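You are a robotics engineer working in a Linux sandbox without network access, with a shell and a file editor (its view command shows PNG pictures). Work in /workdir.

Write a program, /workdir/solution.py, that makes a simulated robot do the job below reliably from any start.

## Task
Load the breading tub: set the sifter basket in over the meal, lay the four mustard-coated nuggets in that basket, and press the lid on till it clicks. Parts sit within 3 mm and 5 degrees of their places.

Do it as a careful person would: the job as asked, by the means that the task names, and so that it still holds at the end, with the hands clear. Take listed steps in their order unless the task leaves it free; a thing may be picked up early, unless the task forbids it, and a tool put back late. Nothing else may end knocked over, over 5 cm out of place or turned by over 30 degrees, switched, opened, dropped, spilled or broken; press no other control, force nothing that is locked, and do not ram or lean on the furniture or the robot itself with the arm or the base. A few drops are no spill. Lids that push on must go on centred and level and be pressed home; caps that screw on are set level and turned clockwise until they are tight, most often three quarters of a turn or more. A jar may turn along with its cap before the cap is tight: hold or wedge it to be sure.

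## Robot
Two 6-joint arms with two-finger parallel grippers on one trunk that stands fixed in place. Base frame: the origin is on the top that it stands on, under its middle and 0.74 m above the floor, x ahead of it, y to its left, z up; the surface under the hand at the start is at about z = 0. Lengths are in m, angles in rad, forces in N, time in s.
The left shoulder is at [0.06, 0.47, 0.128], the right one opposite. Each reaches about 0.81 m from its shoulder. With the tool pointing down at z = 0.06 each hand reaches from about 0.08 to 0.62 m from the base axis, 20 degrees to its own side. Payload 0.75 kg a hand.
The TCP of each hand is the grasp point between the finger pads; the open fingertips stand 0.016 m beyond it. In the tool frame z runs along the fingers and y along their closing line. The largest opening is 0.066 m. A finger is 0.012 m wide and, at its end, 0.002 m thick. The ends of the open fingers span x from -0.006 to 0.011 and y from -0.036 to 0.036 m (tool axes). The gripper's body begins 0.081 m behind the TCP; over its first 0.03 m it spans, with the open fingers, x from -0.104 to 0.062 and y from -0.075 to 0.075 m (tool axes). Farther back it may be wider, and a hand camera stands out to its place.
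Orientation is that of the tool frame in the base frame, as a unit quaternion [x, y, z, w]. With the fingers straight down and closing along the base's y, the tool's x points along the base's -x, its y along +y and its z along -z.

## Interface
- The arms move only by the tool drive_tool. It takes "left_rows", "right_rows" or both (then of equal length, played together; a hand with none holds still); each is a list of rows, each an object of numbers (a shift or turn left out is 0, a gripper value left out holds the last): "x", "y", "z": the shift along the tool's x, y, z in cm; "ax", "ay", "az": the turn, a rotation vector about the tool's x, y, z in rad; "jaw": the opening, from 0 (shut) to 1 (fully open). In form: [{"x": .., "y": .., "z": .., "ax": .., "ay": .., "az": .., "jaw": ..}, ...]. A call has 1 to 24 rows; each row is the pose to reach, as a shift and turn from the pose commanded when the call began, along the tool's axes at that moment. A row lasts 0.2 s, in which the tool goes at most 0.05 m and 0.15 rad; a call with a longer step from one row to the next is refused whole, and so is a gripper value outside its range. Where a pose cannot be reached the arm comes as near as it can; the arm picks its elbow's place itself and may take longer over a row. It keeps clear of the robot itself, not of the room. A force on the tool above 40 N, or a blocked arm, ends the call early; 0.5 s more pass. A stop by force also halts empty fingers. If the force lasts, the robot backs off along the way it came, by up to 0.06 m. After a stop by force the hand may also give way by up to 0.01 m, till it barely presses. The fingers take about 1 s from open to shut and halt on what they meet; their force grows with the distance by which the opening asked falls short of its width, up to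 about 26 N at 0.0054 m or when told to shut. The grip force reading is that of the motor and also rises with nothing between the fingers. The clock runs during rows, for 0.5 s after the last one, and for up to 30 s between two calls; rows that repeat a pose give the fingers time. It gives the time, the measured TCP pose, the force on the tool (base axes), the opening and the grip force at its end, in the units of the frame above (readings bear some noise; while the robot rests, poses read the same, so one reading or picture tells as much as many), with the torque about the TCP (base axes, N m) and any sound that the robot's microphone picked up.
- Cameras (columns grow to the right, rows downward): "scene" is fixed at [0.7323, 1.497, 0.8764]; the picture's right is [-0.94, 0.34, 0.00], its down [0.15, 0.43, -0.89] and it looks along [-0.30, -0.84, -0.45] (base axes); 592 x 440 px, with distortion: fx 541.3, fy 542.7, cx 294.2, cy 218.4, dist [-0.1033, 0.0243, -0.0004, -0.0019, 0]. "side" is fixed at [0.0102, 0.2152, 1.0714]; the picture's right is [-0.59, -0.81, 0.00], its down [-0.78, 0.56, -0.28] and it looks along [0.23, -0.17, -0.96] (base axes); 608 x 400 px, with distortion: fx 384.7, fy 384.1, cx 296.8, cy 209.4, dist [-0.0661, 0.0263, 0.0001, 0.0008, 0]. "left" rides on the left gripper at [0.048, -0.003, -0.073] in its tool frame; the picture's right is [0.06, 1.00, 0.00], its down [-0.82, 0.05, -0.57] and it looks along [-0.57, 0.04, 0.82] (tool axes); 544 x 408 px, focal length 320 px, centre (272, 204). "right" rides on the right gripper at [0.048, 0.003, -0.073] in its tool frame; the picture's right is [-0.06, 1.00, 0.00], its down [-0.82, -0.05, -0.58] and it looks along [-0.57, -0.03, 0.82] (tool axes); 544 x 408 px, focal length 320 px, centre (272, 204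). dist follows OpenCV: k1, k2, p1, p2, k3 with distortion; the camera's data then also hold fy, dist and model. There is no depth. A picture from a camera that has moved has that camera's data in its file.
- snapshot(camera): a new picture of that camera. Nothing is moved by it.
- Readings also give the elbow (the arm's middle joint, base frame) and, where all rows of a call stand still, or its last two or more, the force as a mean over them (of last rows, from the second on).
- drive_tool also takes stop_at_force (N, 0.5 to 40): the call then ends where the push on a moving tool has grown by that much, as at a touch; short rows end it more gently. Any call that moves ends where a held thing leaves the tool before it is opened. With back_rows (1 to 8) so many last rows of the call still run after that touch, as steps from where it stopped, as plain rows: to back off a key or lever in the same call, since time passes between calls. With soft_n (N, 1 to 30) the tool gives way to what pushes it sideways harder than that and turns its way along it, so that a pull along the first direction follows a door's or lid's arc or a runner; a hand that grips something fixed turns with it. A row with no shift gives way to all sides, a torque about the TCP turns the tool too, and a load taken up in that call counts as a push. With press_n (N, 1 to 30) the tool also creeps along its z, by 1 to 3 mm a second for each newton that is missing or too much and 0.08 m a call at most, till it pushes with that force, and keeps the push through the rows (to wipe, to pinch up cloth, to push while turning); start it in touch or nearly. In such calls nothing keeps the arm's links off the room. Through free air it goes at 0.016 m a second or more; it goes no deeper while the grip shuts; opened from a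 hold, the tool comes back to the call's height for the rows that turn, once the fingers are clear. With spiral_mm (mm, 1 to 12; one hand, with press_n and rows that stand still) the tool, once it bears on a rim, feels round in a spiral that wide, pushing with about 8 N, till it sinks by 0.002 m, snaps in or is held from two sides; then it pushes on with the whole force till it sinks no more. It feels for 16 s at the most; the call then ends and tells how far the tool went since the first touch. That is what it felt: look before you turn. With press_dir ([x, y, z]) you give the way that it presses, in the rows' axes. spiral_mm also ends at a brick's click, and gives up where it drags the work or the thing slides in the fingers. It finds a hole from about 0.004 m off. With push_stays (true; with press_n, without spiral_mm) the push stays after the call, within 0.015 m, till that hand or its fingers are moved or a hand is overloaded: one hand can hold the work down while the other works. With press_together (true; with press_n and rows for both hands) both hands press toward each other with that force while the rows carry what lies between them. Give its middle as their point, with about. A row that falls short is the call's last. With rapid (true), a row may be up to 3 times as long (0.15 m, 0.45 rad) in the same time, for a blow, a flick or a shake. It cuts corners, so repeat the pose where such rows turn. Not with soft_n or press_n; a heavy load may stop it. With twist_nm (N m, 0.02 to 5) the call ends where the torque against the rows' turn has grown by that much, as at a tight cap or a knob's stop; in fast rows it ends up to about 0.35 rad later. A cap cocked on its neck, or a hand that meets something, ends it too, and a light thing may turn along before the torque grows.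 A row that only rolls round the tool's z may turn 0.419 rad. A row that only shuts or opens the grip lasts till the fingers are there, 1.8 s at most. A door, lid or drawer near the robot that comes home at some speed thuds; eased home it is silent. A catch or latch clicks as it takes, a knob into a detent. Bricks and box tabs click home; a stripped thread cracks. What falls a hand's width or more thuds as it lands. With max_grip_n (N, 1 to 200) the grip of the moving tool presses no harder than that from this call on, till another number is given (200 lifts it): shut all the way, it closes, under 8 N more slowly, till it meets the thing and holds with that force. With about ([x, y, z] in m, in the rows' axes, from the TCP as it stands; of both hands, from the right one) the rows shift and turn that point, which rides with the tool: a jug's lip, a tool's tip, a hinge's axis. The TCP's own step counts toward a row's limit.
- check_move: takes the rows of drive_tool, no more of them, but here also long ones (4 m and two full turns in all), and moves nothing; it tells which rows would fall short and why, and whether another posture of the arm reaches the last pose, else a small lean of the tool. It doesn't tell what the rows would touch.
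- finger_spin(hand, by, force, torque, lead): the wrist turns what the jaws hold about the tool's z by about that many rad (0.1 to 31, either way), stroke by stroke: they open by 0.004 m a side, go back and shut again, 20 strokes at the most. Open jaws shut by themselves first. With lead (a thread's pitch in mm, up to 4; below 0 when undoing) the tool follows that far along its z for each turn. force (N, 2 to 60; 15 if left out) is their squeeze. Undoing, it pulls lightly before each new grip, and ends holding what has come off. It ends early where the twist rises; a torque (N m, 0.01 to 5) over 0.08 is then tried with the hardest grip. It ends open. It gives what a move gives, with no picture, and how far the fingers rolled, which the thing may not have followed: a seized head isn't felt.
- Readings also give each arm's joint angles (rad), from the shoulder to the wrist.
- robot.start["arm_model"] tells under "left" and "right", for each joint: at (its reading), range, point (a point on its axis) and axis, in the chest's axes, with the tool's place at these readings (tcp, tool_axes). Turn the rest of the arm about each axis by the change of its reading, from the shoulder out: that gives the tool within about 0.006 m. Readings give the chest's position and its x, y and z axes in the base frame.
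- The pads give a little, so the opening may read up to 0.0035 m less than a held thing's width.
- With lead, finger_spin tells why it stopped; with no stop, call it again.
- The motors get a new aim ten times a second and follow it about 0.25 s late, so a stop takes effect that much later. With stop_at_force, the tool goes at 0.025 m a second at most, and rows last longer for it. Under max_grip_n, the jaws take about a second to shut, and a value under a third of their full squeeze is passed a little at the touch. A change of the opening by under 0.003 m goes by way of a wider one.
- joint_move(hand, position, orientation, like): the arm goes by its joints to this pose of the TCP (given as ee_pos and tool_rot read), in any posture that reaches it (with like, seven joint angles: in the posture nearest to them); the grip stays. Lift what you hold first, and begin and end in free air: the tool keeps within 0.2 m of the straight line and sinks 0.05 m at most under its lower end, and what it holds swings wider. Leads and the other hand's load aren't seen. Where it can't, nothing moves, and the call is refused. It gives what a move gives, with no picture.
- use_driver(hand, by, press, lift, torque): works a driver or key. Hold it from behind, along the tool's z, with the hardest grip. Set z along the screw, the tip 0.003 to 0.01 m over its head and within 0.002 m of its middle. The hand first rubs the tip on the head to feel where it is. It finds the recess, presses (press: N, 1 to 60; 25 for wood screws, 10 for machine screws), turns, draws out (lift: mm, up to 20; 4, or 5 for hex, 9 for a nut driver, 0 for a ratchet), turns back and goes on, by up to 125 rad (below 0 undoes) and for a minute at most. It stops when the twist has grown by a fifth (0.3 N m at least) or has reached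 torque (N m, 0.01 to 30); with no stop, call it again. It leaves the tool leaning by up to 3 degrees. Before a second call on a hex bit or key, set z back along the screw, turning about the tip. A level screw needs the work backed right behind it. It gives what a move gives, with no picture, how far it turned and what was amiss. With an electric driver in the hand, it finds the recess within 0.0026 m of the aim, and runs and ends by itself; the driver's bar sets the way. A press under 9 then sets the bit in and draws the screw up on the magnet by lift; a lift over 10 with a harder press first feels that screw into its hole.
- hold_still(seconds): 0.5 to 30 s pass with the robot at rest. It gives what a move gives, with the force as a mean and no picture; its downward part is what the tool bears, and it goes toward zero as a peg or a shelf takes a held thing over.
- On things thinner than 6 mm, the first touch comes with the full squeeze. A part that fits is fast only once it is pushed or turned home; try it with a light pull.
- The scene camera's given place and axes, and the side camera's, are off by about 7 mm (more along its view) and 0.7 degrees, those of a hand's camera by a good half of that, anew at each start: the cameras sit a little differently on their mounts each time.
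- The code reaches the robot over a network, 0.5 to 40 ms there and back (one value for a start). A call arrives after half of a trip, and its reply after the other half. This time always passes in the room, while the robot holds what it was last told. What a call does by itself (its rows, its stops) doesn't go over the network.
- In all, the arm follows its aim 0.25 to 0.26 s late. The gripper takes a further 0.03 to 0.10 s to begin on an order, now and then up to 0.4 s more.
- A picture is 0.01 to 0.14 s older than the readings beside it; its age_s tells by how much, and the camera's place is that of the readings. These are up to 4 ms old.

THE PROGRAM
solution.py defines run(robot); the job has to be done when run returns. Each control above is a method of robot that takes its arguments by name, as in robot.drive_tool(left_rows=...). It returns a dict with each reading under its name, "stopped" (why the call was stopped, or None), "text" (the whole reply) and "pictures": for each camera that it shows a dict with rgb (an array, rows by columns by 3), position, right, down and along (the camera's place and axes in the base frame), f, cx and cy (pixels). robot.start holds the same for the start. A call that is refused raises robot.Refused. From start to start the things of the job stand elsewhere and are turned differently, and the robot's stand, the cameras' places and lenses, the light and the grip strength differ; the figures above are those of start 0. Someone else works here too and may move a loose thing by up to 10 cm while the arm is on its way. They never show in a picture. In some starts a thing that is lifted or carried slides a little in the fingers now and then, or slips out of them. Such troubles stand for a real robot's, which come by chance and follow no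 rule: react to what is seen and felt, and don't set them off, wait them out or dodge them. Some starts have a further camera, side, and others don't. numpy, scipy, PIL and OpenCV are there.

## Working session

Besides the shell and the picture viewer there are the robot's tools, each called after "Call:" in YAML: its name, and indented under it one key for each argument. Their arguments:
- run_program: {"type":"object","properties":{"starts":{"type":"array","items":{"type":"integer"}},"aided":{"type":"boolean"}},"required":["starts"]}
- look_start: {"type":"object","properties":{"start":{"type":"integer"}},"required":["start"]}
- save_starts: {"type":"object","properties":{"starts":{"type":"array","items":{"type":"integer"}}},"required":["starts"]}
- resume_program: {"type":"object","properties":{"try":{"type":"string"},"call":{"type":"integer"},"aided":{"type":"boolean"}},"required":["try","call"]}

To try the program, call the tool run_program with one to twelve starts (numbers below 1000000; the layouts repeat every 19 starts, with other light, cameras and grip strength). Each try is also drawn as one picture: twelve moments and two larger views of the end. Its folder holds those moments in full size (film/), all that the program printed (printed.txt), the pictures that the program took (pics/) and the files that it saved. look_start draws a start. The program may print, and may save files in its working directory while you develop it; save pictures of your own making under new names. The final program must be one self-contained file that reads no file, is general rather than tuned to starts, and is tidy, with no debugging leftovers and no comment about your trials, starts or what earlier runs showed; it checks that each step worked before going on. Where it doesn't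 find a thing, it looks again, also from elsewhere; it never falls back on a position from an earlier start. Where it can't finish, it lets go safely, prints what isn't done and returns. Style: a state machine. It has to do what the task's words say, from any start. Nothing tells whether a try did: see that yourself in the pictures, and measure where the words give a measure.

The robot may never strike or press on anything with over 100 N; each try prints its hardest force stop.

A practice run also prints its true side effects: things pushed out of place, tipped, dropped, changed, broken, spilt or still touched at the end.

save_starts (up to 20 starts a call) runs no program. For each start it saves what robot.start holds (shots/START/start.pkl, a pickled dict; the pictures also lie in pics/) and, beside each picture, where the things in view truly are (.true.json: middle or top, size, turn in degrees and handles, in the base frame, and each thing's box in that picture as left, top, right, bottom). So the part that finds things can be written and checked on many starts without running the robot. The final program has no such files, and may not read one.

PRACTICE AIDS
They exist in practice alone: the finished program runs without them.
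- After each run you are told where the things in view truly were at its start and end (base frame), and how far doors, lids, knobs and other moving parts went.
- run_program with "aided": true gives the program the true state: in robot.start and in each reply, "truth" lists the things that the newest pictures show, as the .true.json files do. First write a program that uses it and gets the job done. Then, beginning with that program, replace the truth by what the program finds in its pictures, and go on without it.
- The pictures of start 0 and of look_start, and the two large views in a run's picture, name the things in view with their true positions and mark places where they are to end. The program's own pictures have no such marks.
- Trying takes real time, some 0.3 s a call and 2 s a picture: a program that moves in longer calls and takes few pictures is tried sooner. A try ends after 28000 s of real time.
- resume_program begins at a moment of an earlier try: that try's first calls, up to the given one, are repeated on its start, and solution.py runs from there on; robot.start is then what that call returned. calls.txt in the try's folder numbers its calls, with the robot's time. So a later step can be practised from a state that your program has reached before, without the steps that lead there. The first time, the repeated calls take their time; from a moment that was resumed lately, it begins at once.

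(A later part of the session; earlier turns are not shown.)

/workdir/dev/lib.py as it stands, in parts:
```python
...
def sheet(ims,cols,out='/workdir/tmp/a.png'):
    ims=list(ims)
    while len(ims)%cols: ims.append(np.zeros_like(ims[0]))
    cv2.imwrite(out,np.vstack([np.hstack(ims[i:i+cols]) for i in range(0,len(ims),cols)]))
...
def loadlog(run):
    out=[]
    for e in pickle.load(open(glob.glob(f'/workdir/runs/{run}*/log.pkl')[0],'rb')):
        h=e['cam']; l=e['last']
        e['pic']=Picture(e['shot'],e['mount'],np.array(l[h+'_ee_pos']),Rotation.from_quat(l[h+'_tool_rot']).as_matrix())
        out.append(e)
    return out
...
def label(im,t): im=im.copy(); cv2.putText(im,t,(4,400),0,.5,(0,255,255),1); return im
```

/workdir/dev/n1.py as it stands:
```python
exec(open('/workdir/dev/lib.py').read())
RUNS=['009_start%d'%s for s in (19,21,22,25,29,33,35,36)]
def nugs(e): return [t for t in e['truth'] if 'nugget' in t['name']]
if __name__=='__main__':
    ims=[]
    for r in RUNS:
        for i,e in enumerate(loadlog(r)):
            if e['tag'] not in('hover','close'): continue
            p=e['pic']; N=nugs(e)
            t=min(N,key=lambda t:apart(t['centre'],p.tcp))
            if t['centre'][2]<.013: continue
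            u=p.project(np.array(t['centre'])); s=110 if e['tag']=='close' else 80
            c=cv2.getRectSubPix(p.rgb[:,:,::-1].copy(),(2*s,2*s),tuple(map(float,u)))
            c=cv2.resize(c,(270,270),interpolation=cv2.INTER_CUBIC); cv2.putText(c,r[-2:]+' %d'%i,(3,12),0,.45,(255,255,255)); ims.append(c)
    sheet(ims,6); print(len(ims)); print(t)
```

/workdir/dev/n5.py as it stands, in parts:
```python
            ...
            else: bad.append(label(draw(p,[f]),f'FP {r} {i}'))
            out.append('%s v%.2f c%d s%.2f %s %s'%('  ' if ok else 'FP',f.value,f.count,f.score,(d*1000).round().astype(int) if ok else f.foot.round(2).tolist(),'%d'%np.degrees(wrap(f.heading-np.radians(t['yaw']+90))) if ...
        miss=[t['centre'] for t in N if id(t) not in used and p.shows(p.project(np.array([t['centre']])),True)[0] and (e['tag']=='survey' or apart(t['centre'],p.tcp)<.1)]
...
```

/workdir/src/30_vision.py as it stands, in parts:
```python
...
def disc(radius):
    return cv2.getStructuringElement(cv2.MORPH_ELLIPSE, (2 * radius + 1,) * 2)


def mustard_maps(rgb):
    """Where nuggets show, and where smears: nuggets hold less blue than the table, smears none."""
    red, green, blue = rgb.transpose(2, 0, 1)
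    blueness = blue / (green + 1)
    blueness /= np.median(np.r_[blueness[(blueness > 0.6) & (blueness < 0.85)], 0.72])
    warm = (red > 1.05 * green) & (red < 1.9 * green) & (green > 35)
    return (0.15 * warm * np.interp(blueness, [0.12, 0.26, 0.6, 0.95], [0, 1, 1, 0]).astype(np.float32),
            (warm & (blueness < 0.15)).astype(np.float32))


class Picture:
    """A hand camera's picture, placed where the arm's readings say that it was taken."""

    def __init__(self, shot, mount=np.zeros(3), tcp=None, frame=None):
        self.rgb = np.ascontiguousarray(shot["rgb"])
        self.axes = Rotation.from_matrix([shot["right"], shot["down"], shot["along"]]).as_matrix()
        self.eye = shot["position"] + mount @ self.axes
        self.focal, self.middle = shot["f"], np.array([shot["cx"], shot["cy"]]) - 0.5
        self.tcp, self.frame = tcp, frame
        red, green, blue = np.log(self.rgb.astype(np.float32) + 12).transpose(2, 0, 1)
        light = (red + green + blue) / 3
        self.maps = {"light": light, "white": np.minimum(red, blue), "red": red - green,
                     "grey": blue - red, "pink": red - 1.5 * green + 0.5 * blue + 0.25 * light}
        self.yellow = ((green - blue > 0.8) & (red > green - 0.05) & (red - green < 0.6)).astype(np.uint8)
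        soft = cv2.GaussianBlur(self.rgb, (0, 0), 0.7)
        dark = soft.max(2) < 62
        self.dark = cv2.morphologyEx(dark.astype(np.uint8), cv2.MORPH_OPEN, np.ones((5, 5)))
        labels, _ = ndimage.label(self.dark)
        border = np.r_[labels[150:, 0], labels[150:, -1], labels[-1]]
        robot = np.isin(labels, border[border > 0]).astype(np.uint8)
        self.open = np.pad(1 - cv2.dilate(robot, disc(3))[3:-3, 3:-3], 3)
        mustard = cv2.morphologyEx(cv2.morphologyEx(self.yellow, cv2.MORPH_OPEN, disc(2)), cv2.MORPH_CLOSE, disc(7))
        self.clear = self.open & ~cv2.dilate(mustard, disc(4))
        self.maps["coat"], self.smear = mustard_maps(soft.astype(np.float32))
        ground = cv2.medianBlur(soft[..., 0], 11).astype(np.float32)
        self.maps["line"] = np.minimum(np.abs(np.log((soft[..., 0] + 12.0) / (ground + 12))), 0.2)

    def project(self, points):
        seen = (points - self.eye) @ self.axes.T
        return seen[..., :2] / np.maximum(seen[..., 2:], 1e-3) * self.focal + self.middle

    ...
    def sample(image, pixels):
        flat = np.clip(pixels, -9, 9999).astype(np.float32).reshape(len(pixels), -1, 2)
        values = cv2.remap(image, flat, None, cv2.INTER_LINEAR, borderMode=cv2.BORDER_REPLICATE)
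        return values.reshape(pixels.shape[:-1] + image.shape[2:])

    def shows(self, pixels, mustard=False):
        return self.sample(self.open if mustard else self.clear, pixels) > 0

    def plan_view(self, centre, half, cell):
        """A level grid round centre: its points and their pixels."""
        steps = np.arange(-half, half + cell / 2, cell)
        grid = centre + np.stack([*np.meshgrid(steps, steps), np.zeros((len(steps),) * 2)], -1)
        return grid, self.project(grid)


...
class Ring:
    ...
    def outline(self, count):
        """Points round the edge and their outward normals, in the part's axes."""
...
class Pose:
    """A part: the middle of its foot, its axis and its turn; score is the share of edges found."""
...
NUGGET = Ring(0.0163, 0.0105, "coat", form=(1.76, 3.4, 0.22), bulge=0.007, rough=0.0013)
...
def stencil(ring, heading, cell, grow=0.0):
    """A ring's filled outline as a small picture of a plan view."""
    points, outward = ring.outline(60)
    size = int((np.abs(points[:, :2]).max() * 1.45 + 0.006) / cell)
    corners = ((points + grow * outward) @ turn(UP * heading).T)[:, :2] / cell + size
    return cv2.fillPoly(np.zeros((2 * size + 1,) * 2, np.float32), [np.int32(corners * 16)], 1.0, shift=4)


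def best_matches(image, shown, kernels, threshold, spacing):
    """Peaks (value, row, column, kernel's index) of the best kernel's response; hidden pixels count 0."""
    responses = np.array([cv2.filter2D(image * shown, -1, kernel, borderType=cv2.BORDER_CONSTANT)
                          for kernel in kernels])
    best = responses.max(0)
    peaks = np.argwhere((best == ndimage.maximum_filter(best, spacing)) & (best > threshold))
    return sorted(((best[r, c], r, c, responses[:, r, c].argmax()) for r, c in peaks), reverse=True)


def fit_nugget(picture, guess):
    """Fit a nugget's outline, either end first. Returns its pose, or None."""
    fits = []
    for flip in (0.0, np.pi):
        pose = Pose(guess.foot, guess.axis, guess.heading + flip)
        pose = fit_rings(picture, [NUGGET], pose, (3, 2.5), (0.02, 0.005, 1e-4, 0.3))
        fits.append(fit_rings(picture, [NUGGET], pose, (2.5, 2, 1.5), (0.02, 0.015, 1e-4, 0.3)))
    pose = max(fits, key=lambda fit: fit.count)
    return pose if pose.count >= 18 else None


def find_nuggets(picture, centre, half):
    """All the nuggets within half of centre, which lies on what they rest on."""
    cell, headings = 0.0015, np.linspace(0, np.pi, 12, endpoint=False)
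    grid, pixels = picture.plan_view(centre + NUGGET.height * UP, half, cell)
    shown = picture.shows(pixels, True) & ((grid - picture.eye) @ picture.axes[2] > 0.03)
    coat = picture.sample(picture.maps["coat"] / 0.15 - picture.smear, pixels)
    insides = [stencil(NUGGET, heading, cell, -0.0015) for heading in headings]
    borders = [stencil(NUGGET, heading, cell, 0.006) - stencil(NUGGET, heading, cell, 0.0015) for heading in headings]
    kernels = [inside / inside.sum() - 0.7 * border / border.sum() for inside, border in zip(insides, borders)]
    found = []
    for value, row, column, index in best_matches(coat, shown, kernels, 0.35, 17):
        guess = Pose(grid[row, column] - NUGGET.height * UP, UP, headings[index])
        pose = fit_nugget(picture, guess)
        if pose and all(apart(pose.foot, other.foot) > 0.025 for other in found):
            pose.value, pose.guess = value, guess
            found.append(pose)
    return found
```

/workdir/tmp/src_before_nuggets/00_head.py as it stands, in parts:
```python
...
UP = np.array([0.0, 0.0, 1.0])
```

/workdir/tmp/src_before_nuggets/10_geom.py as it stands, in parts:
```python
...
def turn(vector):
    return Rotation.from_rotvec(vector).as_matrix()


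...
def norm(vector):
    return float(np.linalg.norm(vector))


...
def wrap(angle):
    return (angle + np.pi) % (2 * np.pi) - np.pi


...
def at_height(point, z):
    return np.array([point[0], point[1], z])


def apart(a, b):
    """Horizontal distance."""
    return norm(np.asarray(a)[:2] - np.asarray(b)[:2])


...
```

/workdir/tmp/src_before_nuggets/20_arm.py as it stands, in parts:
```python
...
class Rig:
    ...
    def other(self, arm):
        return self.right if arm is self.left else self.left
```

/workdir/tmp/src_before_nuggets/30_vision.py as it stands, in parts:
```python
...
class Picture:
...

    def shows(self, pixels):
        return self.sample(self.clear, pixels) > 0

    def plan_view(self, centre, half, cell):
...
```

View /workdir/tmp/a.png

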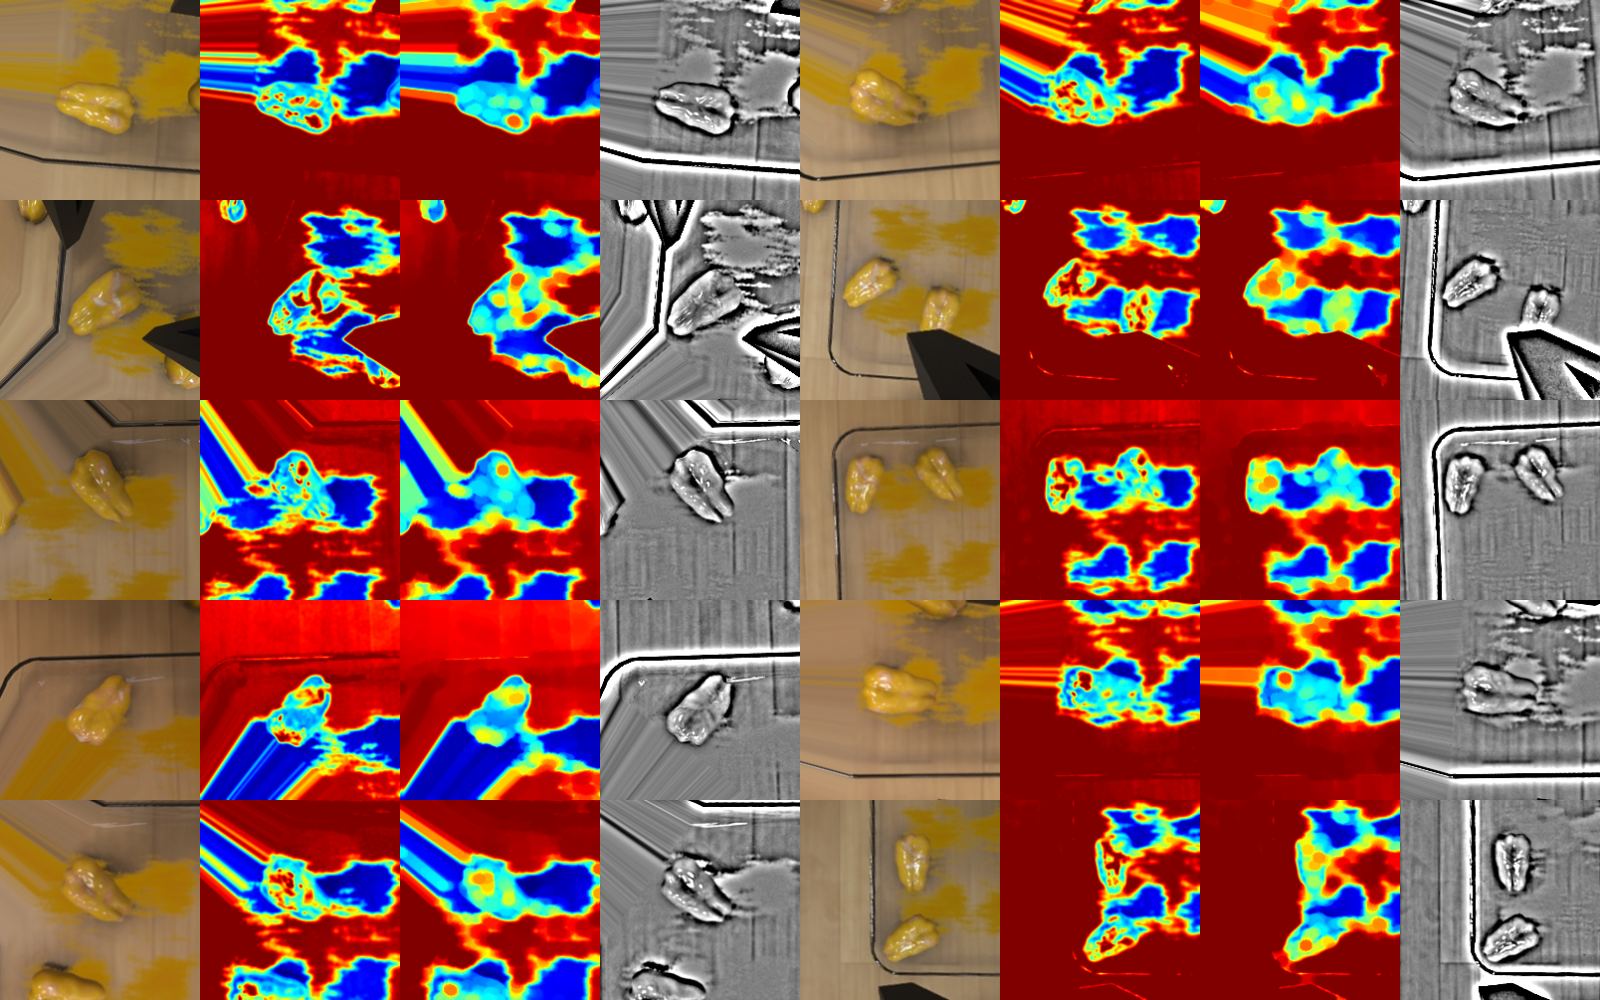

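```bash
cd /workdir && python - <<'E'
s=open('src/30_vision.py').read()
a=s.index('def mustard_maps'); b=s.index('class Picture:')
s=s[:a]+'''def mustard_maps(rgb):
    """Where mustard shows, and a map in which nuggets stand out from the flat smears under them:
    a smear only takes the blue out of what it lies on, while a nugget has its own light and shade."""
    red, green, blue = rgb.transpose(2, 0, 1)
    blueness = blue / (green + 1)
    blueness /= np.median(np.r_[blueness[(blueness > 0.6) & (blueness < 0.85)], 0.72])
    warm = (red > 1.05 * green) & (red < 1.9 * green) & (green > 35)
    coat = warm * np.interp(blueness, [0.12, 0.26, 0.6, 0.95], [0, 1, 1, 0])
    shade = np.log(red + 8) + KS * np.minimum(blueness, 1)
    return coat.astype(np.float32), shade.astype(np.float32)
KS=0.04; KC=0.12

'''+s[b:]
s=s.replace('''        self.maps["coat"], self.smear = mustard_maps(soft.astype(np.float32))
''','''        self.coat, self.shade = mustard_maps(soft.astype(np.float32))
        self.maps["coat"] = KC * self.coat + self.shade
''')
a=s.index('    coat = picture.sample(picture.maps["coat"] / 0.15')
s=s[:a]+'''    coat = picture.sample(picture.coat, pixels) * shown
    shade = picture.sample(picture.shade, pixels)
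    relief = np.clip(shade - cv2.GaussianBlur(shade, (0, 0), 4), -0.08, 0.08) / 0.08 * shown
    insides = [stencil(NUGGET, heading, cell, -0.002) for heading in headings]
    borders = [stencil(NUGGET, heading, cell, 0.003) - stencil(NUGGET, heading, cell, -0.0005) for heading in headings]
    kernels = [inside / inside.sum() - border / border.sum() for inside, border in zip(insides, borders)]
    coated = cv2.filter2D(coat, -1, disc(9) / disc(9).sum())
    found = []
    for value, row, column, index in best_matches(relief + KD * coat, coated > 0.35, kernels, 0.3, 17):
        guess = Pose(grid[row, column] - NUGGET.height * UP, UP, headings[index])
        pose = fit_nugget(picture, guess)
        if pose and all(apart(pose.foot, other.foot) > 0.025 for other in found):
            pose.value, pose.guess = value, guess
            pose.rough = cv2.filter2D(np.abs(relief), -1, insides[index] / insides[index].sum())[row, column]
            found.append(pose)
    return found
KD=0.5
'''
s=s.replace('''cv2.filter2D(image * shown, -1, kernel, borderType=cv2.BORDER_CONSTANT)''','''cv2.filter2D(image, -1, kernel, borderType=cv2.BORDER_CONSTANT)''').replace("best = responses.max(0)\n","best = responses.max(0) * shown\n")
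s=s.replace("return pose if pose.count >= 18 else None","return pose if pose.count >= 12 else None")
open('src/30_vision.py','w').write(s)
E
sed -i "s/'%s v%.2f c%d s%.2f %s %s'%('  ' if ok else 'FP',f.value,f.count,f.score,/'%s v%.2f c%d r%.2f %s %s'%('  ' if ok else 'FP',f.value,f.count,f.rough,/" dev/n5.py; python dev/n5.py
```

```text
19 2 sur    v1.21 c36 r0.64 [ 23  12 -13] 3 |   v0.98 c24 r0.67 [18  7 -6] -158 |FP v0.43 c12 r0.21 [0.4, -0.27, 0.0]   
19 4 sur    v0.87 c15 r0.33 [-5  6 -8] -13  
19 5 sur    v1.45 c27 r0.75 [  2   6 -11] 1 |   v1.28 c35 r0.67 [ -6  21 -11] 1 |   v1.02 c27 r0.72 [ -8  13 -14] 4 |FP v0.32 c14 r0.29 [0.38, -0.28, -0.01]   
19 6 sur    v1.44 c28 r0.73 [  3  18 -15] 1 |   v1.27 c34 r0.66 [-5 33 -8] 0 |   v1.23 c26 r0.69 [-11   8  -3] 1 |   v0.98 c29 r0.70 [ -8  26 -12] 5 |FP v0.32 c14 r0.10 [0.37, -0.28, -0.02]   
19 7 hov    v1.02 c30 r0.69 [-2  5 -6] 4 |   v1.01 c31 r0.62 [ 0 12 -5] -3 |FP v0.56 c18 r0.54 [0.38, -0.3, -0.01]  |FP v0.49 c16 r0.47 [0.37, -0.38, 0.0]  |   v0.41 c12 r0.66 [  7   8 -12] 132 |FP v0.35 c16 r0.29 [0.32, -0.33, 0.0]   
19 8 clo    v0.83 c29 r0.68 [ 2  3 -6] 3 |   v0.79 c27 r0.49 [ 2 11 -5] -164 |FP v0.53 c14 r0.54 [0.38, -0.29, -0.01]  |FP v0.46 c17 r0.58 [0.33, -0.33, -0.01]   
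19 9 hov    v1.60 c36 r0.81 [-7  2 -1] 4 |FP v0.46 c18 r0.26 [0.27, -0.29, 0.0]  |FP v0.45 c14 r0.49 [0.29, -0.38, 0.01]   
19 10 clo    v1.57 c35 r0.81 [-4  1 -1] 3 |FP v1.03 c19 r0.67 [0.28, -0.29, -0.0]   
19 11 hov    v1.05 c30 r0.65 [-4  5  4] 4 |   v0.75 c15 r0.77 [-11   7  -5] -18 |   v0.45 c17 r0.57 [  9 -20   4] 73 |FP v0.38 c21 r0.37 [0.38, -0.3, 0.0]   
19 12 clo    v0.84 c28 r0.66 [-1  1  0] 164 |FP v0.50 c27 r0.57 [0.41, -0.29, -0.01]   
19 13 hov    v1.28 c32 r0.76 [-2  6  3] 4 |   v0.72 c21 r0.72 [-16   5  -2] -114  
19 14 clo    v1.12 c35 r0.70 [-1  2  0] 3 |   v0.87 c28 r0.60 [-5 13 -5] -172 |FP v0.39 c16 r0.36 [0.38, -0.32, 0.0]   
21 2 sur  MISS [[0.332, -0.302, 0.016]]
21 4 sur FP v0.78 c12 r0.43 [0.41, -0.51, 0.0]  MISS [[0.447, -0.525, 0.011]]
21 5 sur    v1.15 c26 r0.68 [-15  11 -22] -3 |FP v1.10 c24 r0.65 [0.41, -0.51, -0.0]  |   v1.04 c25 r0.66 [-22   8  -7] -7 |   v0.44 c18 r0.39 [ 11  16 -13] -78  
21 6 sur    v1.54 c38 r0.76 [-19   8  -5] -1 |   v1.17 c29 r0.68 [-12  10 -27] -1 |   v0.98 c26 r0.63 [-20   5  -5] -9 |   v0.85 c14 r0.60 [-32   7   0] -170 |   v0.43 c26 r0.38 [ 15  12 -20] -75  
21 7 hov    v1.65 c36 r0.79 [-11  -1  -3] -3 |   v0.97 c24 r0.66 [ -6  -1 -17] -1 |   v0.69 c14 r0.48 [-28  10  -5] 91 |FP v0.57 c25 r0.61 [0.3, -0.32, -0.01]  |FP v0.32 c19 r0.40 [0.31, -0.34, 0.0]   
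21 8 clo    v1.61 c37 r0.78 [-5 -4 -3] -5  
21 9 hov    v1.13 c31 r0.65 [-3 12  0] -4  
21 10 clo    v0.99 c34 r0.69 [-1  4  0] -6  
21 11 hov    v1.01 c29 r0.65 [-10   2  -8] 160 |   v0.61 c19 r0.47 [32 13 -4] 103 |FP v0.39 c12 r0.44 [0.37, -0.3, 0.0]  |FP v0.31 c17 r0.51 [0.36, -0.33, -0.01]   
21 12 clo    v1.00 c25 r0.69 [ -2   1 -11] -16  
21 13 hov    v0.84 c33 r0.64 [-10   7  -4] -5 |   v0.84 c30 r0.67 [ -2  20 -12] -10 |FP v0.40 c19 r0.26 [0.38, -0.39, 0.0]  |   v0.37 c14 r0.31 [  4 -31   1] 10 |FP v0.31 c18 r0.21 [0.38, -0.32, 0.0]   
21 14 clo    v0.84 c27 r0.59 [ 3 15 -7] -15 |FP v0.62 c19 r0.55 [0.38, -0.4, 0.01]  |   v0.61 c18 r0.64 [-15  26 -10] 86 |   v0.60 c19 r0.58 [-20  -5   3] 64 |FP v0.42 c17 r0.43 [0.37, -0.32, 0.01]   
22 2 sur  MISS [[0.475, -0.284, 0.011]]
22 3 sur    v1.09 c25 r0.78 [13 18  2] -9  
22 4 sur    v1.09 c26 r0.69 [22  6 -1] -6  
22 5 sur    v1.48 c34 r0.70 [ 15   5 -13] -1 |   v1.26 c27 r0.75 [11  4  9] 1 |   v1.16 c37 r0.67 [15  4  5] -5 |   v1.12 c17 r0.61 [12  4 -7] 8  
22 6 sur    v1.42 c30 r0.72 [13  1 -3] 0 |   v1.38 c36 r0.70 [ 14   3 -19] -2 |   v1.23 c32 r0.76 [ 7  3 10] 2 |   v1.13 c32 r0.68 [17  3 -2] -7 |FP v0.32 c16 r0.11 [0.34, -0.38, -0.0]  |FP v0.31 c18 r0.13 [0.38, -0.39, 0.0]   
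22 7 hov    v1.42 c32 r0.69 [ 6  5 -4] -2 |   v0.98 c23 r0.65 [5 7 5] 0 |FP v0.57 c18 r0.47 [0.37, -0.3, -0.0]  |FP v0.53 c23 r0.54 [0.34, -0.32, 0.0]  |FP v0.49 c18 r0.56 [0.32, -0.38, -0.01]  |FP v0.47 c25 r0.29 [0.36, -0.38, 0.0]   
22 8 clo    v1.16 c30 r0.70 [ 0  5 -3] -1 |FP v0.49 c21 r0.49 [0.37, -0.3, -0.01]  |FP v0.47 c21 r0.38 [0.33, -0.38, 0.0]  |FP v0.41 c23 r0.58 [0.33, -0.33, -0.0]  |FP v0.38 c19 r0.19 [0.39, -0.38, -0.0]  |FP v0.35 c23 r0.18 [0.36, -0.38, 0.0]   
22 9 hov    v1.47 c38 r0.70 [  5   8 -12] 5 |   v1.33 c35 r0.67 [ 6  4 -7] -1 |FP v0.45 c18 r0.27 [0.34, -0.33, 0.01]  |FP v0.39 c14 r0.31 [0.34, -0.38, -0.0]   
22 10 clo    v1.14 c36 r0.69 [ 3  4 -6] -1 |   v1.05 c28 r0.63 [ 0  8 -9] -3 |   v0.69 c16 r0.64 [  0  31 -13] 1 |FP v0.51 c14 r0.48 [0.33, -0.38, -0.0]  |   v0.45 c14 r0.64 [ 11 -21  -3] 113 |FP v0.30 c12 r0.67 [0.33, -0.35, -0.01]   
22 11 hov    v1.68 c38 r0.76 [ 5 -6 -1] 0  
22 12 clo    v1.67 c39 r0.82 [ 2 -4 -2] 0  
22 13 hov    v1.18 c28 r0.80 [ 7  3 -1] 0 |FP v0.41 c14 r0.40 [0.37, -0.31, -0.01]   
22 14 clo    v1.08 c35 r0.77 [ 2  4 -2] 0  
25 2 sur    v0.85 c21 r0.57 [19  8 -7] -7  
25 5 sur    v1.28 c30 r0.66 [  7   0 -14] 5  
25 6 sur    v1.64 c33 r0.75 [ 10  -4 -10] 2 |   v1.45 c37 r0.72 [  4   1 -11] 3 |   v0.83 c21 r0.58 [  4   7 -10] 6  
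25 7 hov    v1.86 c35 r0.76 [ 1  8 -6] 3  
25 8 clo    v1.76 c38 r0.78 [-2  6 -5] 4  
25 9 hov    v1.44 c30 r0.72 [13 -1 -3] 0 |   v1.33 c31 r0.71 [ 5  3 -5] 1 |   v1.08 c31 r0.64 [ 7  9 -7] 1 |FP v0.52 c17 r0.38 [0.33, -0.33, -0.0]  |FP v0.50 c15 r0.44 [0.3, -0.35, -0.01]  |FP v0.45 c20 r0.37 [0.26, -0.34, 0.01]  |FP v0.43 c17 r0.61 [0.28, -0.28, -0.01]  |FP v0.36 c13 r0.14 [0.27, -0.25, -0.0]   
25 10 clo    v1.05 c34 r0.69 [ 1  3 -1] 2 |FP v0.63 c21 r0.41 [0.28, -0.33, -0.0]  |FP v0.60 c18 r0.44 [0.31, -0.33, -0.0]  |FP v0.46 c14 r0.35 [0.26, -0.26, 0.0]   
25 11 hov    v1.11 c21 r0.58 [ 9 -6 -4] 2 |   v0.74 c26 r0.59 [ 5  3 -7] 160 |   v0.73 c28 r0.77 [-13  25 -20] -109 |FP v0.50 c17 r0.52 [0.26, -0.25, -0.0]  |FP v0.39 c16 r0.52 [0.34, -0.28, 0.0]  |FP v0.37 c13 r0.45 [0.28, -0.29, -0.0]   
25 12 clo    v0.90 c26 r0.64 [ 3 -4 -7] -3 |   v0.70 c23 r0.59 [-3  2 -5] -15 |FP v0.48 c12 r0.41 [0.27, -0.25, 0.01]  |   v0.46 c18 r0.63 [ 30 -10  -3] -103 |FP v0.30 c20 r0.60 [0.27, -0.29, -0.0]   
25 13 hov    v1.61 c35 r0.76 [ 7 -2 -1] 3 |   v0.83 c17 r0.51 [ -2   6 -10] 173  
29 2 sur    v0.68 c18 r0.38 [ -3 -19  -2] -23 |FP v0.31 c16 r0.11 [0.36, -0.25, 0.0]   
29 4 sur    v1.40 c32 r0.73 [ 10 -16  -5] 1  
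29 5 sur    v1.40 c33 r0.71 [  8 -22  -8] 1 |   v1.32 c35 r0.71 [  4 -16  -3] -4 |   v0.72 c19 r0.51 [  4 -12  -3] -166 |FP v0.46 c14 r0.63 [0.29, -0.39, 0.01]   
29 6 sur    v1.46 c31 r0.70 [  2 -18  -3] -2 |   v1.43 c31 r0.73 [  8 -28 -10] 3 |   v1.28 c34 r0.68 [  3 -22  -6] -3 |   v1.26 c30 r0.80 [  4 -14  -9] -3 |FP v0.59 c24 r0.63 [0.28, -0.4, -0.01]  |FP v0.31 c19 r0.22 [0.29, -0.29, 0.0]   
29 7 hov    v1.09 c30 r0.69 [ 2 -9 -2] -1  
29 8 clo    v0.77 c26 r0.66 [ 1 -4 -1] -166 |FP v0.40 c12 r0.42 [0.36, -0.28, 0.01]  |FP v0.34 c20 r0.37 [0.4, -0.34, -0.0]  |   v0.33 c13 r0.37 [-23  21   0] -100  
29 9 hov    v1.24 c33 r0.66 [  3  -5 -11] -5 |   v0.48 c15 r0.38 [ 6 -9 -4] 1  
29 10 clo    v1.21 c28 r0.68 [ 2 -2 -7] -4 |FP v0.40 c16 r0.42 [0.32, -0.27, 0.0]  |   v0.38 c17 r0.70 [ 34  -8 -12] 91 |FP v0.35 c17 r0.19 [0.29, -0.27, -0.0]  MISS [[0.36, -0.359, 0.016]]
29 11 hov    v1.19 c34 r0.81 [ 7 -6  0] -2 |   v0.85 c14 r0.54 [  2 -10   1] 176 |FP v0.47 c14 r0.27 [0.29, -0.27, 0.0]   
29 12 clo    v1.22 c37 r0.80 [ 4 -3  0] -2 |FP v0.54 c19 r0.47 [0.28, -0.26, 0.01]   
29 13 hov    v1.70 c32 r0.84 [ 3 -6  0] -2  
29 14 clo    v1.72 c35 r0.84 [ 1 -1  0] -1  
33 2 sur    v0.92 c18 r0.45 [-11  18  -1] -1 |FP v0.30 c13 r0.18 [0.34, -0.27, 0.0]   
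33 3 sur    v1.10 c23 r0.53 [-9 18 -5] 0  
33 4 sur    v1.16 c26 r0.70 [ 6 22 -1] 2 |   v0.85 c17 r0.34 [-3 21 -1] -162  
33 5 sur    v1.31 c26 r0.61 [ -1  16 -10] 0 |   v1.20 c32 r0.67 [ 1 16 -7] -3 |FP v0.39 c16 r0.12 [0.37, -0.37, -0.01]  MISS [[0.295, -0.286, 0.016]]
33 6 sur    v1.25 c33 r0.70 [-5 17 -1] 0 |   v1.23 c34 r0.65 [  2  14 -12] -4 |   v0.98 c18 r0.67 [ 9 16 -1] 0 |   v0.91 c26 r0.74 [ 2 16  1] 164 |FP v0.44 c16 r0.16 [0.36, -0.37, 0.0]  |   v0.39 c16 r0.24 [ -9 -25   1] -23 |   v0.36 c19 r0.12 [ 18 -17  -3] 165  
33 7 hov    v0.98 c32 r0.72 [ 0 12 -8] -1 |FP v0.57 c12 r0.35 [0.32, -0.37, 0.0]  |FP v0.50 c16 r0.30 [0.35, -0.38, 0.0]  |FP v0.43 c20 r0.36 [0.36, -0.29, -0.0]  |FP v0.38 c16 r0.41 [0.33, -0.3, -0.0]  |FP v0.35 c13 r0.41 [0.32, -0.32, 0.0]   
33 8 clo    v0.86 c30 r0.75 [ 1  7 -6] -2 |FP v0.64 c14 r0.59 [0.36, -0.3, -0.0]   
33 9 hov    v1.49 c36 r0.69 [ 6  4 -2] -1 |   v0.59 c20 r0.67 [11  9 -8] 139  
33 10 clo    v1.46 c37 r0.72 [ 3  2 -3] -2 |   v0.61 c19 r0.57 [ -1 -12   2] -125  
33 11 hov    v1.40 c37 r0.76 [-1  9 -1] -1 |FP v0.35 c12 r0.35 [0.35, -0.27, 0.01]   
33 12 clo    v1.33 c36 r0.77 [-2  5 -2] -2  
33 13 hov    v1.28 c37 r0.70 [-1  6 -3] 0 |   v1.11 c31 r0.65 [ 2  8 -3] -2 |FP v0.32 c13 r0.09 [0.37, -0.38, -0.0]   
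33 14 clo    v1.21 c35 r0.65 [-4  3 -1] -1 |   v0.95 c28 r0.71 [-6  0 -1] -7  
35 5 sur    v1.68 c36 r0.77 [ -4 -10  -4] -1 |   v0.58 c16 r0.47 [11 -3  9] 133  
35 6 sur    v1.67 c32 r0.77 [ -3 -11  -7] 0 |   v1.17 c26 r0.71 [ -3  -7 -16] -1 |   v1.05 c26 r0.71 [ -6  -6 -11] -2 |   v0.96 c16 r0.77 [  9 -10   7] -1  
35 7 hov    v0.98 c29 r0.67 [-4 -6 -5] 2 |   v0.92 c26 r0.72 [-3 -4  6] -164 |FP v0.51 c18 r0.35 [0.33, -0.26, -0.0]  |FP v0.34 c14 r0.41 [0.28, -0.31, 0.0]  |FP v0.33 c17 r0.36 [0.32, -0.29, -0.01]   
35 8 clo    v1.03 c24 r0.69 [ -2   0 -10] -136 |FP v0.59 c14 r0.62 [0.28, -0.3, 0.0]  |FP v0.48 c17 r0.39 [0.31, -0.24, -0.0]  |   v0.45 c13 r0.66 [-16   5  -8] -113 |FP v0.32 c15 r0.43 [0.36, -0.28, -0.01]   
35 9 hov    v1.61 c36 r0.81 [-3 -3 -2] -1  
35 10 clo    v1.84 c35 r0.82 [-2 -1 -2] 0  
35 11 hov    v1.25 c26 r0.73 [-3 -6 -2] -2 |   v0.99 c24 r0.73 [-5  1 -9] -179 |   v0.84 c29 r0.67 [ -1  -3 -11] -2  
35 12 clo    v0.73 c19 r0.67 [-1 -2 -7] 22 |FP v0.45 c18 r0.51 [0.31, -0.25, -0.01]   
35 13 hov    v1.33 c34 r0.81 [ 4 -7 -3] -1 |   v0.83 c24 r0.62 [  9 -10 -10] 3 |FP v0.38 c12 r0.43 [0.28, -0.31, 0.0]   
35 14 clo    v1.22 c35 r0.81 [ 3 -5 -2] -2 |   v0.60 c18 r0.63 [ 10   8 -11] -173 |   v0.43 c16 r0.69 [-28 -16  -8] -101 |FP v0.39 c16 r0.44 [0.29, -0.3, -0.01]   
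36 2 sur FP v0.33 c16 r0.17 [0.34, -0.3, 0.0]   
36 4 sur    v1.32 c19 r0.69 [ 30 -11   1] 9 |   v1.18 c29 r0.67 [ 22 -13   5] -4 |   v0.98 c22 r0.48 [ 18 -11  -3] -3  
36 5 sur    v1.30 c21 r0.69 [27 -3 -1] -5 |   v1.17 c34 r0.64 [14 -5 -2] -3 |   v0.95 c29 r0.74 [ 12 -12 -12] 0 |   v0.93 c32 r0.67 [17 -6  6] -4 |FP v0.38 c17 r0.14 [0.31, -0.4, -0.01]  |FP v0.36 c17 r0.26 [0.42, -0.35, 0.0]  |FP v0.32 c24 r0.14 [0.37, -0.41, -0.01]   
36 6 sur    v1.29 c20 r0.68 [26  1 -2] -178 |   v1.20 c32 r0.67 [16  0  2] -5 |   v1.15 c37 r0.61 [11  1 -2] -3 |   v0.99 c32 r0.73 [ 8 -5  5] 3 |FP v0.35 c25 r0.14 [0.37, -0.4, -0.01]  |FP v0.33 c20 r0.13 [0.33, -0.39, 0.0]   
36 7 hov    v1.12 c37 r0.68 [ 1 -5 -5] 1 |   v0.84 c21 r0.73 [ 10 -10  -2] 3 |FP v0.40 c24 r0.20 [0.3, -0.4, -0.01]   
36 8 clo    v0.95 c36 r0.65 [ 0 -1 -4] 3 |   v0.60 c22 r0.68 [ 7 -3 -7] -163 |FP v0.45 c13 r0.45 [0.35, -0.42, 0.0]  |   v0.41 c18 r0.52 [ 15 -30  -3] -103  
36 9 hov    v1.21 c39 r0.82 [-1 -9 -3] 2  
36 10 clo    v1.04 c38 r0.81 [ 0 -3 -2] 3  
36 11 hov    v1.03 c33 r0.75 [ 7 -6 -8] 0 |   v0.69 c35 r0.59 [3 5 8] -2 |FP v0.39 c18 r0.34 [0.38, -0.34, -0.0]  |FP v0.34 c15 r0.31 [0.33, -0.39, -0.01]  |FP v0.34 c14 r0.23 [0.31, -0.39, -0.0]  |FP v0.32 c15 r0.22 [0.41, -0.34, 0.01]  |   v0.30 c15 r0.12 [-6 27  2] 14  
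36 12 clo    v0.92 c31 r0.71 [ 2 -1  1] 2 |FP v0.80 c12 r0.68 [0.36, -0.39, 0.0]  |FP v0.67 c12 r0.61 [0.31, -0.41, 0.0]  |   v0.60 c21 r0.67 [ 3  8 -3] -7 |FP v0.43 c20 r0.22 [0.37, -0.33, -0.0]  |FP v0.33 c19 r0.20 [0.41, -0.34, -0.0]  |FP v0.31 c18 r0.39 [0.36, -0.3, -0.0]   
36 13 hov    v1.34 c35 r0.78 [ 5 -6 -4] 3 |   v1.05 c23 r0.78 [ 9 -6  1] -160  
36 14 clo    v1.37 c37 r0.81 [ 3 -2 -3] 3 |   v0.77 c14 r0.67 [10 -1 -3] -159  
0.5036044421705227 105
```

```bash
cd /workdir && cp tmp/src_before_nuggets/30_vision.py src/30_vision.py && python - <<'E'
s=open('src/30_vision.py').read()
s=s.replace('''    def shows(self, pixels):
        return self.sample(self.clear, pixels) > 0
''','''    def shows(self, pixels, mustard=False):
        return self.sample(self.open if mustard else self.clear, pixels) > 0
''')
open('src/30_vision.py','w').write(s+'\n')
E
cat > src/35_food.py <<'E'


# ---------------------------------------------------------------- nuggets and their dish

@dataclass(frozen=True)
class Outline:
    """A flat thing seen from above: a tapered superellipse at a height over its foot."""
    half_length: float
    half_width: float
    power: float
    taper: float
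    height: float

    def points(self, count=60, grow=0.0):
        angles = np.linspace(0, 2 * np.pi, count, endpoint=False)
        circle = np.array([np.cos(angles), np.sin(angles)])
        x, y = circle / np.linalg.norm(circle, self.power, axis=0)
        return np.c_[x * (self.half_length + grow), y * (self.half_width * (1 - self.taper * x) + grow), 0 * x]

    def stencil(self, heading, cell, grow):
        size = int((np.hypot(self.half_length, self.half_width) + 0.008) / cell)
        corners = (self.points(grow=grow) @ turn(UP * heading).T)[:, :2] / cell + size
        blank = np.zeros((2 * size + 1,) * 2, np.uint8)
        return cv2.fillPoly(blank, [np.int32(corners * 16)], 255, cv2.LINE_AA, 4).astype(np.float32)

    def band(self, heading, cell, inner, outer):
        """Weights that sum to one over a band along the outline."""
        weights = self.stencil(heading, cell, outer) - self.stencil(heading, cell, inner)
        return weights / weights.sum()


@dataclass
class Spot:
    """Where a flat thing lies, and how well its outline matched."""
    foot: np.ndarray
    heading: float
    score: float


NUGGET = Outline(0.0287, 0.0163, 3.4, 0.22, 0.0105)
DISH = Outline(0.103, 0.103, 12.0, 0.0, 0.028)
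P=dict(blur=.006,clip=.08,kd=.5,i0=-.008,i1=-.002,o0=-.0005,o1=.003,ks=None,thr=.3,tex=0.0)


def best_spots(grid, responses, headings, threshold, spacing):
    """The peaks of a stack of responses, one for each heading, best first."""
    best = responses.max(0)
    peaks = np.argwhere((best == ndimage.maximum_filter(best, spacing)) & (best > threshold))
    spots = [Spot(grid[r, c], headings[responses[:, r, c].argmax()], best[r, c]) for r, c in peaks]
    return sorted(spots, key=lambda spot: -spot.score)


def nugget_cues(colours, shown, cell):
    """From a plan view: where a nugget's coat shows, and the light and shade that a smear lacks.

    Nuggets hold less blue than the table. The flat smears under them hold none, but hardly show in red."""
    red, green, blue = colours.transpose(2, 0, 1)
    blueness = blue / (green + 1)
    blueness /= np.median(np.r_[blueness[shown & (blueness > 0.6) & (blueness < 0.85)], 0.72])
    warm = shown & (red > 1.05 * green) & (red < 1.9 * green) & (green > 35)
    coat = warm * np.interp(blueness, [0.12, 0.26, 0.6, 0.95], [0, 1, 1, 0])
    shade, tint = (image - cv2.GaussianBlur(image, (0, 0), P['blur'] / cell)
                   for image in (np.log(red + 8), np.minimum(blueness, 1.1)))
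    fringe = cv2.dilate(np.uint8(warm & (blueness < 0.15)), disc(int(0.005 / cell))) & (np.abs(tint) > 0.15)
    stain = np.median(np.r_[(shade / (tint + 1e-9))[fringe > 0], [-0.04] * 50]) if P['ks'] is None else P['ks']
    return np.float32(coat), np.float32(np.clip((shade - stain * tint) / P['clip'], -1, 1) * shown)


def find_nuggets(picture, centre, half):
    """The nuggets within half of centre, which lies on what they rest on; best match first."""
    cell, turns = (0.001, 72) if half < 0.1 else (0.0015, 24)
    headings = np.linspace(-np.pi, np.pi, turns, endpoint=False)
    grid, pixels = picture.plan_view(centre + NUGGET.height * UP, half + 0.04, cell)
    colours = picture.sample(cv2.GaussianBlur(picture.rgb, (0, 0), 0.7).astype(np.float32), pixels)
    coat, relief = nugget_cues(colours, picture.shows(pixels, True), cell)
    core = disc(int(0.0135 / cell))
    likely = (cv2.filter2D(coat, -1, core / core.sum()) > 0.35) & (np.abs(grid - centre)[..., :2].max(-1) < half)
    responses = np.array([likely * cv2.filter2D(relief + P['kd'] * coat, -1, NUGGET.band(heading, cell, P['i0'], P['i1'])
                                                - NUGGET.band(heading, cell, P['o0'], P['o1'])) for heading in headings])
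    return best_spots(grid - NUGGET.height * UP, responses, headings, P['thr'], int(0.055 / cell))
E
cat > dev/n5.py <<'E'
import sys
exec(open('/workdir/dev/n1.py').read().split("if __name__")[0])
def draw(p,F,o=None):
    o=o or NUGGET; im=p.rgb[:,:,::-1].copy()
    for f in F:
        for a in p.project(f.foot+o.height*UP+o.points(80)@turn(UP*f.heading).T): cv2.circle(im,tuple(a.round().astype(int)),0,(255,0,0),-1)
    return im
DATA=[(r,i,e) for r in RUNS for i,e in enumerate(loadlog(r)) if e['cam']=='right' and nugs(e)]
def whole(p,t):
    P_=np.array(t['centre'])+NUGGET.points(20,.004)@turn(UP*np.radians(t['yaw']+90)).T
    return p.shows(p.project(P_),True).mean()>.85
def ev(show=False,tags=('survey','hover','close')):
    out={}; bad=[]
    for r,i,e in DATA:
        if e['tag'] not in tags: continue
        p=e['pic']; N=nugs(e); o=out.setdefault(e['tag'],dict(t=[],f=[],h=[],m=0))
        if e['tag']=='survey':
            if i!=6: continue
            F=find_nuggets(p,np.array([.3,-.33,.002]),.25)
        else: F=find_nuggets(p,at_height(p.tcp,.002),.06); N=[t for t in N if np.abs(t['centre']-p.tcp)[:2].max()<.085]
        left=list(F)
        for t in N:
            c=[f for f in left if apart(f.foot,t['centre'])<(.04 if e['tag']=='survey' else .02)]
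            if c: left.remove(c[0]) if False else None; left=[f for f in left if f is not c[0]]
            if not whole(p,t) or (e['tag']!='survey' and apart(t['centre'],p.tcp)>.03): continue
            if not c: o['m']+=1; bad.append(label(draw(p,F),f'miss {r} {i}')); continue
            h=np.degrees(wrap(c[0].heading-np.radians(t['yaw']+90))); o['t'].append(c[0].score); o['h'].append(h)
            if abs(h)>11: bad.append(label(draw(p,c[:1]),f'{h:.0f} {r} {i}'))
        for f in left:
            o['f'].append(f.score)
            if f.score>.75: bad.append(label(draw(p,[f]),f'FP {f.score:.2f} {r} {i}'))
    s=''
    for k,o in out.items():
        h=np.abs(o['h']); h2=np.minimum(h,180-h)
        s+='| %s n%d miss%d true %s false %s flips %d h>10:%d rms %.1f '%(k[:3],len(h),o['m'],(np.sort(o['t'])[:3]*100).astype(int),(np.sort(o['f'])[::-1][:3]*100).astype(int),(h>90).sum(),(h2>10).sum(),np.sqrt((h2**2).mean()))
    if show and bad: sheet([cv2.resize(b,None,fx=.75,fy=.75) for b in bad[:16]],4)
    return s
if __name__=='__main__':
    base=dict(P); t0=time.time(); print(ev(True),time.time()-t0)
    for ch in (dict(ks=-.04),dict(kd=1.),dict(kd=.25),dict(clip=.05),dict(clip=.14),dict(blur=.004),dict(blur=.01),dict(i0=-.005),dict(i0=-.014),dict(o0=-.0015,o1=.002),dict(o0=.0005,o1=.004,i1=-.001)):
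        P.update(base); P.update(ch); print(ch,ev())
E
python dev/n5.py
```

```text
| sur n23 miss0 true [118 120 124] false [36 34 31] flips 0 h>10:2 rms 5.1 | hov n30 miss1 true [ 96  99 102] false [88 59 52] flips 0 h>10:0 rms 3.4 | clo n30 miss0 true [58 79 81] false [71 57 51] flips 0 h>10:1 rms 9.0  36.25031542778015
{'ks': -0.04} | sur n23 miss0 true [118 120 125] false [36 34 33] flips 0 h>10:2 rms 5.1 | hov n30 miss1 true [ 99 114 125] false [87 66 61] flips 0 h>10:0 rms 3.4 | clo n30 miss0 true [84 86 88] false [80 79 69] flips 0 h>10:3 rms 13.7 
{'kd': 1.0} | sur n23 miss0 true [132 138 138] false [55 51 45] flips 0 h>10:1 rms 4.4 | hov n31 miss0 true [ 94 123 124] false [76 70 59] flips 0 h>10:1 rms 4.5 | clo n30 miss0 true [76 92 95] false [86 77 76] flips 1 h>10:2 rms 9.5 
{'kd': 0.25} | sur n23 miss0 true [111 113 114] false [33] flips 0 h>10:2 rms 5.1 | hov n30 miss1 true [78 88 91] false [92 54 47] flips 0 h>10:0 rms 3.4 | clo n29 miss1 true [72 76 78] false [63 57 48] flips 0 h>10:1 rms 9.2 
{'clip': 0.05} | sur n23 miss0 true [135 136 138] false [45 43 40] flips 0 h>10:2 rms 4.8 | hov n30 miss1 true [102 112 114] false [94 67 66] flips 0 h>10:0 rms 3.4 | clo n29 miss1 true [91 94 97] false [80 68 67] flips 0 h>10:1 rms 9.2 
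{'clip': 0.14} | sur n23 miss0 true [83 90 95] false [32] flips 0 h>10:2 rms 4.8 | hov n30 miss1 true [76 79 82] false [70 48 42] flips 0 h>10:0 rms 3.4 | clo n30 miss0 true [48 62 64] false [61 44 43] flips 1 h>10:1 rms 5.6 
{'blur': 0.004} | sur n23 miss0 true [ 92  96 102] false [30 30] flips 0 h>10:2 rms 4.8 | hov n30 miss1 true [79 83 90] false [78 53 48] flips 0 h>10:0 rms 3.7 | clo n30 miss0 true [52 61 65] false [61 52 50] flips 1 h>10:1 rms 5.6 
{'blur': 0.01} | sur n23 miss0 true [134 137 137] false [48 44 41] flips 0 h>10:2 rms 5.4 | hov n30 miss1 true [ 72 115 116] false [90 61 59] flips 0 h>10:1 rms 11.1 | clo n29 miss1 true [79 79 91] false [76 66 63] flips 0 h>10:1 rms 9.2 
{'i0': -0.005} | sur n23 miss0 true [ 89  95 109] false [35 33 33] flips 0 h>10:2 rms 5.1 | hov n30 miss1 true [83 83 89] false [97 56 55] flips 2 h>10:2 rms 5.5 | clo n30 miss0 true [55 75 75] false [61 55 49] flips 3 h>10:4 rms 10.1 
{'i0': -0.014} | sur n23 miss0 true [122 122 123] false [35 35 34] flips 0 h>10:2 rms 5.3 | hov n31 miss0 true [83 97 99] false [49 45 40] flips 0 h>10:1 rms 4.4 | clo n30 miss0 true [61 74 83] false [72 54 53] flips 0 h>10:1 rms 9.0 
{'o0': -0.0015, 'o1': 0.002} | sur n23 miss0 true [109 110 114] false [33 30] flips 0 h>10:2 rms 5.1 | hov n30 miss1 true [101 104 109] false [81 52 44] flips 0 h>10:0 rms 3.4 | clo n30 miss0 true [59 73 80] false [67 53 46] flips 0 h>10:1 rms 8.7 
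{'o0': 0.0005, 'o1': 0.004, 'i1': -0.001} | sur n23 miss0 true [ 91 108 112] false [35 32 32] flips 0 h>10:1 rms 4.6 | hov n30 miss1 true [67 77 87] false [82 58 54] flips 1 h>10:1 rms 4.4 | clo n29 miss1 true [68 73 78] false [64 53 48] flips 3 h>10:4 rms 9.2 
```

```bash
cd /workdir && cat > dev/n6.py <<'E'
exec(open('/workdir/dev/n5.py').read().split("if __name__")[0])
P.update(kd=.6,clip=.1,i0=-.014,o0=-.001,o1=.0025)
print(ev(True)); base=dict(P)
for ch in (dict(ks=-.04),dict(ks=-.07),dict(clip=.14),dict(i1=-.003),dict(i1=-.001)):
    P.update(base); P.update(ch); print(ch,ev(tags=('hover','close')))
E
python dev/n6.py
```

```text
Traceback (most recent call last):
  File "/workdir/dev/n6.py", line 1, in <module>
    exec(open('/workdir/dev/n5.py').read().split("if __name__")[0])
    ~~~~^^^^^^^^^^^^^^^^^^^^^^^^^^^^^^^^^^^^^^^^^^^^^^^^^^^^^^^^^^^
  File "<string>", line 2
    exec(open('/workdir/dev/n1.py').read().split("
                                                 ^
SyntaxError: unterminated string literal (detected at line 2)
```

View /workdir/tmp/a.png

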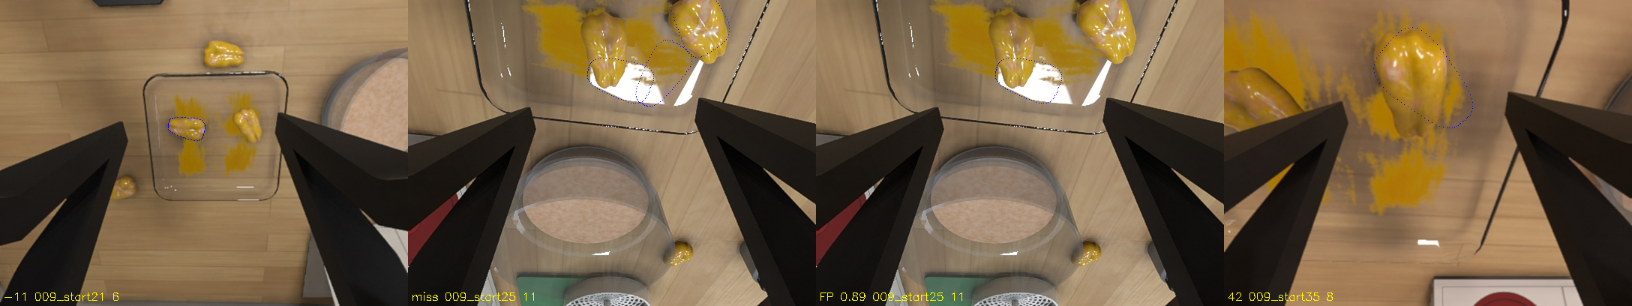

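```bash
cd /workdir && python - <<'E'
s=open('src/35_food.py').read()
s=s.replace('''    shade, tint = (image - cv2.GaussianBlur(image, (0, 0), P['blur'] / cell)
                   for image in (np.log(red + 8), np.minimum(blueness, 1.1)))
''','''    glare = cv2.morphologyEx(np.uint8(colours.min(2) > 215), cv2.MORPH_OPEN, disc(2))
    valid = np.float32(shown & (cv2.dilate(glare, disc(2)) == 0))
    layers = np.dstack([np.log(red + 8), np.minimum(blueness, 1.1), valid]) * valid[..., None]
    blurred = cv2.GaussianBlur(layers, (0, 0), P['blur'] / cell)
    shade, tint, _ = ((layers - blurred / (blurred[..., 2:] + 1e-4)) * valid[..., None]).transpose(2, 0, 1)
''').replace(", -1, 1) * shown)",", -1, 1))")
open('src/35_food.py','w').write(s)
E
sed -i 's/split("if __name__")/split("\\nif __name__")/' dev/n6.py; python dev/n6.py
```

```text
| sur n23 miss0 true [108 109 111] false [36 34 34] flips 0 h>10:2 rms 5.0 | hov n31 miss0 true [ 77  93 104] false [42 40 38] flips 0 h>10:0 rms 3.6 | clo n30 miss0 true [62 66 84] false [53 52 47] flips 0 h>10:2 rms 9.2 
{'ks': -0.04} | hov n31 miss0 true [ 76  92 109] false [53 50 49] flips 0 h>10:0 rms 3.6 | clo n30 miss0 true [72 77 83] false [66 62 53] flips 0 h>10:3 rms 13.1 
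{'ks': -0.07} | hov n31 miss0 true [ 77  93 106] false [50 49 47] flips 0 h>10:0 rms 3.6 | clo n30 miss0 true [70 75 83] false [64 61 51] flips 0 h>10:2 rms 13.0 
{'clip': 0.14} | hov n31 miss0 true [65 77 85] false [38 35 33] flips 0 h>10:0 rms 3.6 | clo n30 miss0 true [53 56 73] false [47 45 41] flips 0 h>10:1 rms 8.9 
{'i1': -0.003} | hov n31 miss0 true [ 80  99 110] false [43 42 40] flips 0 h>10:0 rms 3.6 | clo n30 miss0 true [64 67 90] false [56 54 50] flips 0 h>10:3 rms 9.3 
{'i1': -0.001} | hov n31 miss0 true [73 85 95] false [40 38 35] flips 0 h>10:0 rms 3.6 | clo n30 miss0 true [58 63 77] false [50 48 43] flips 0 h>10:1 rms 8.9 
```

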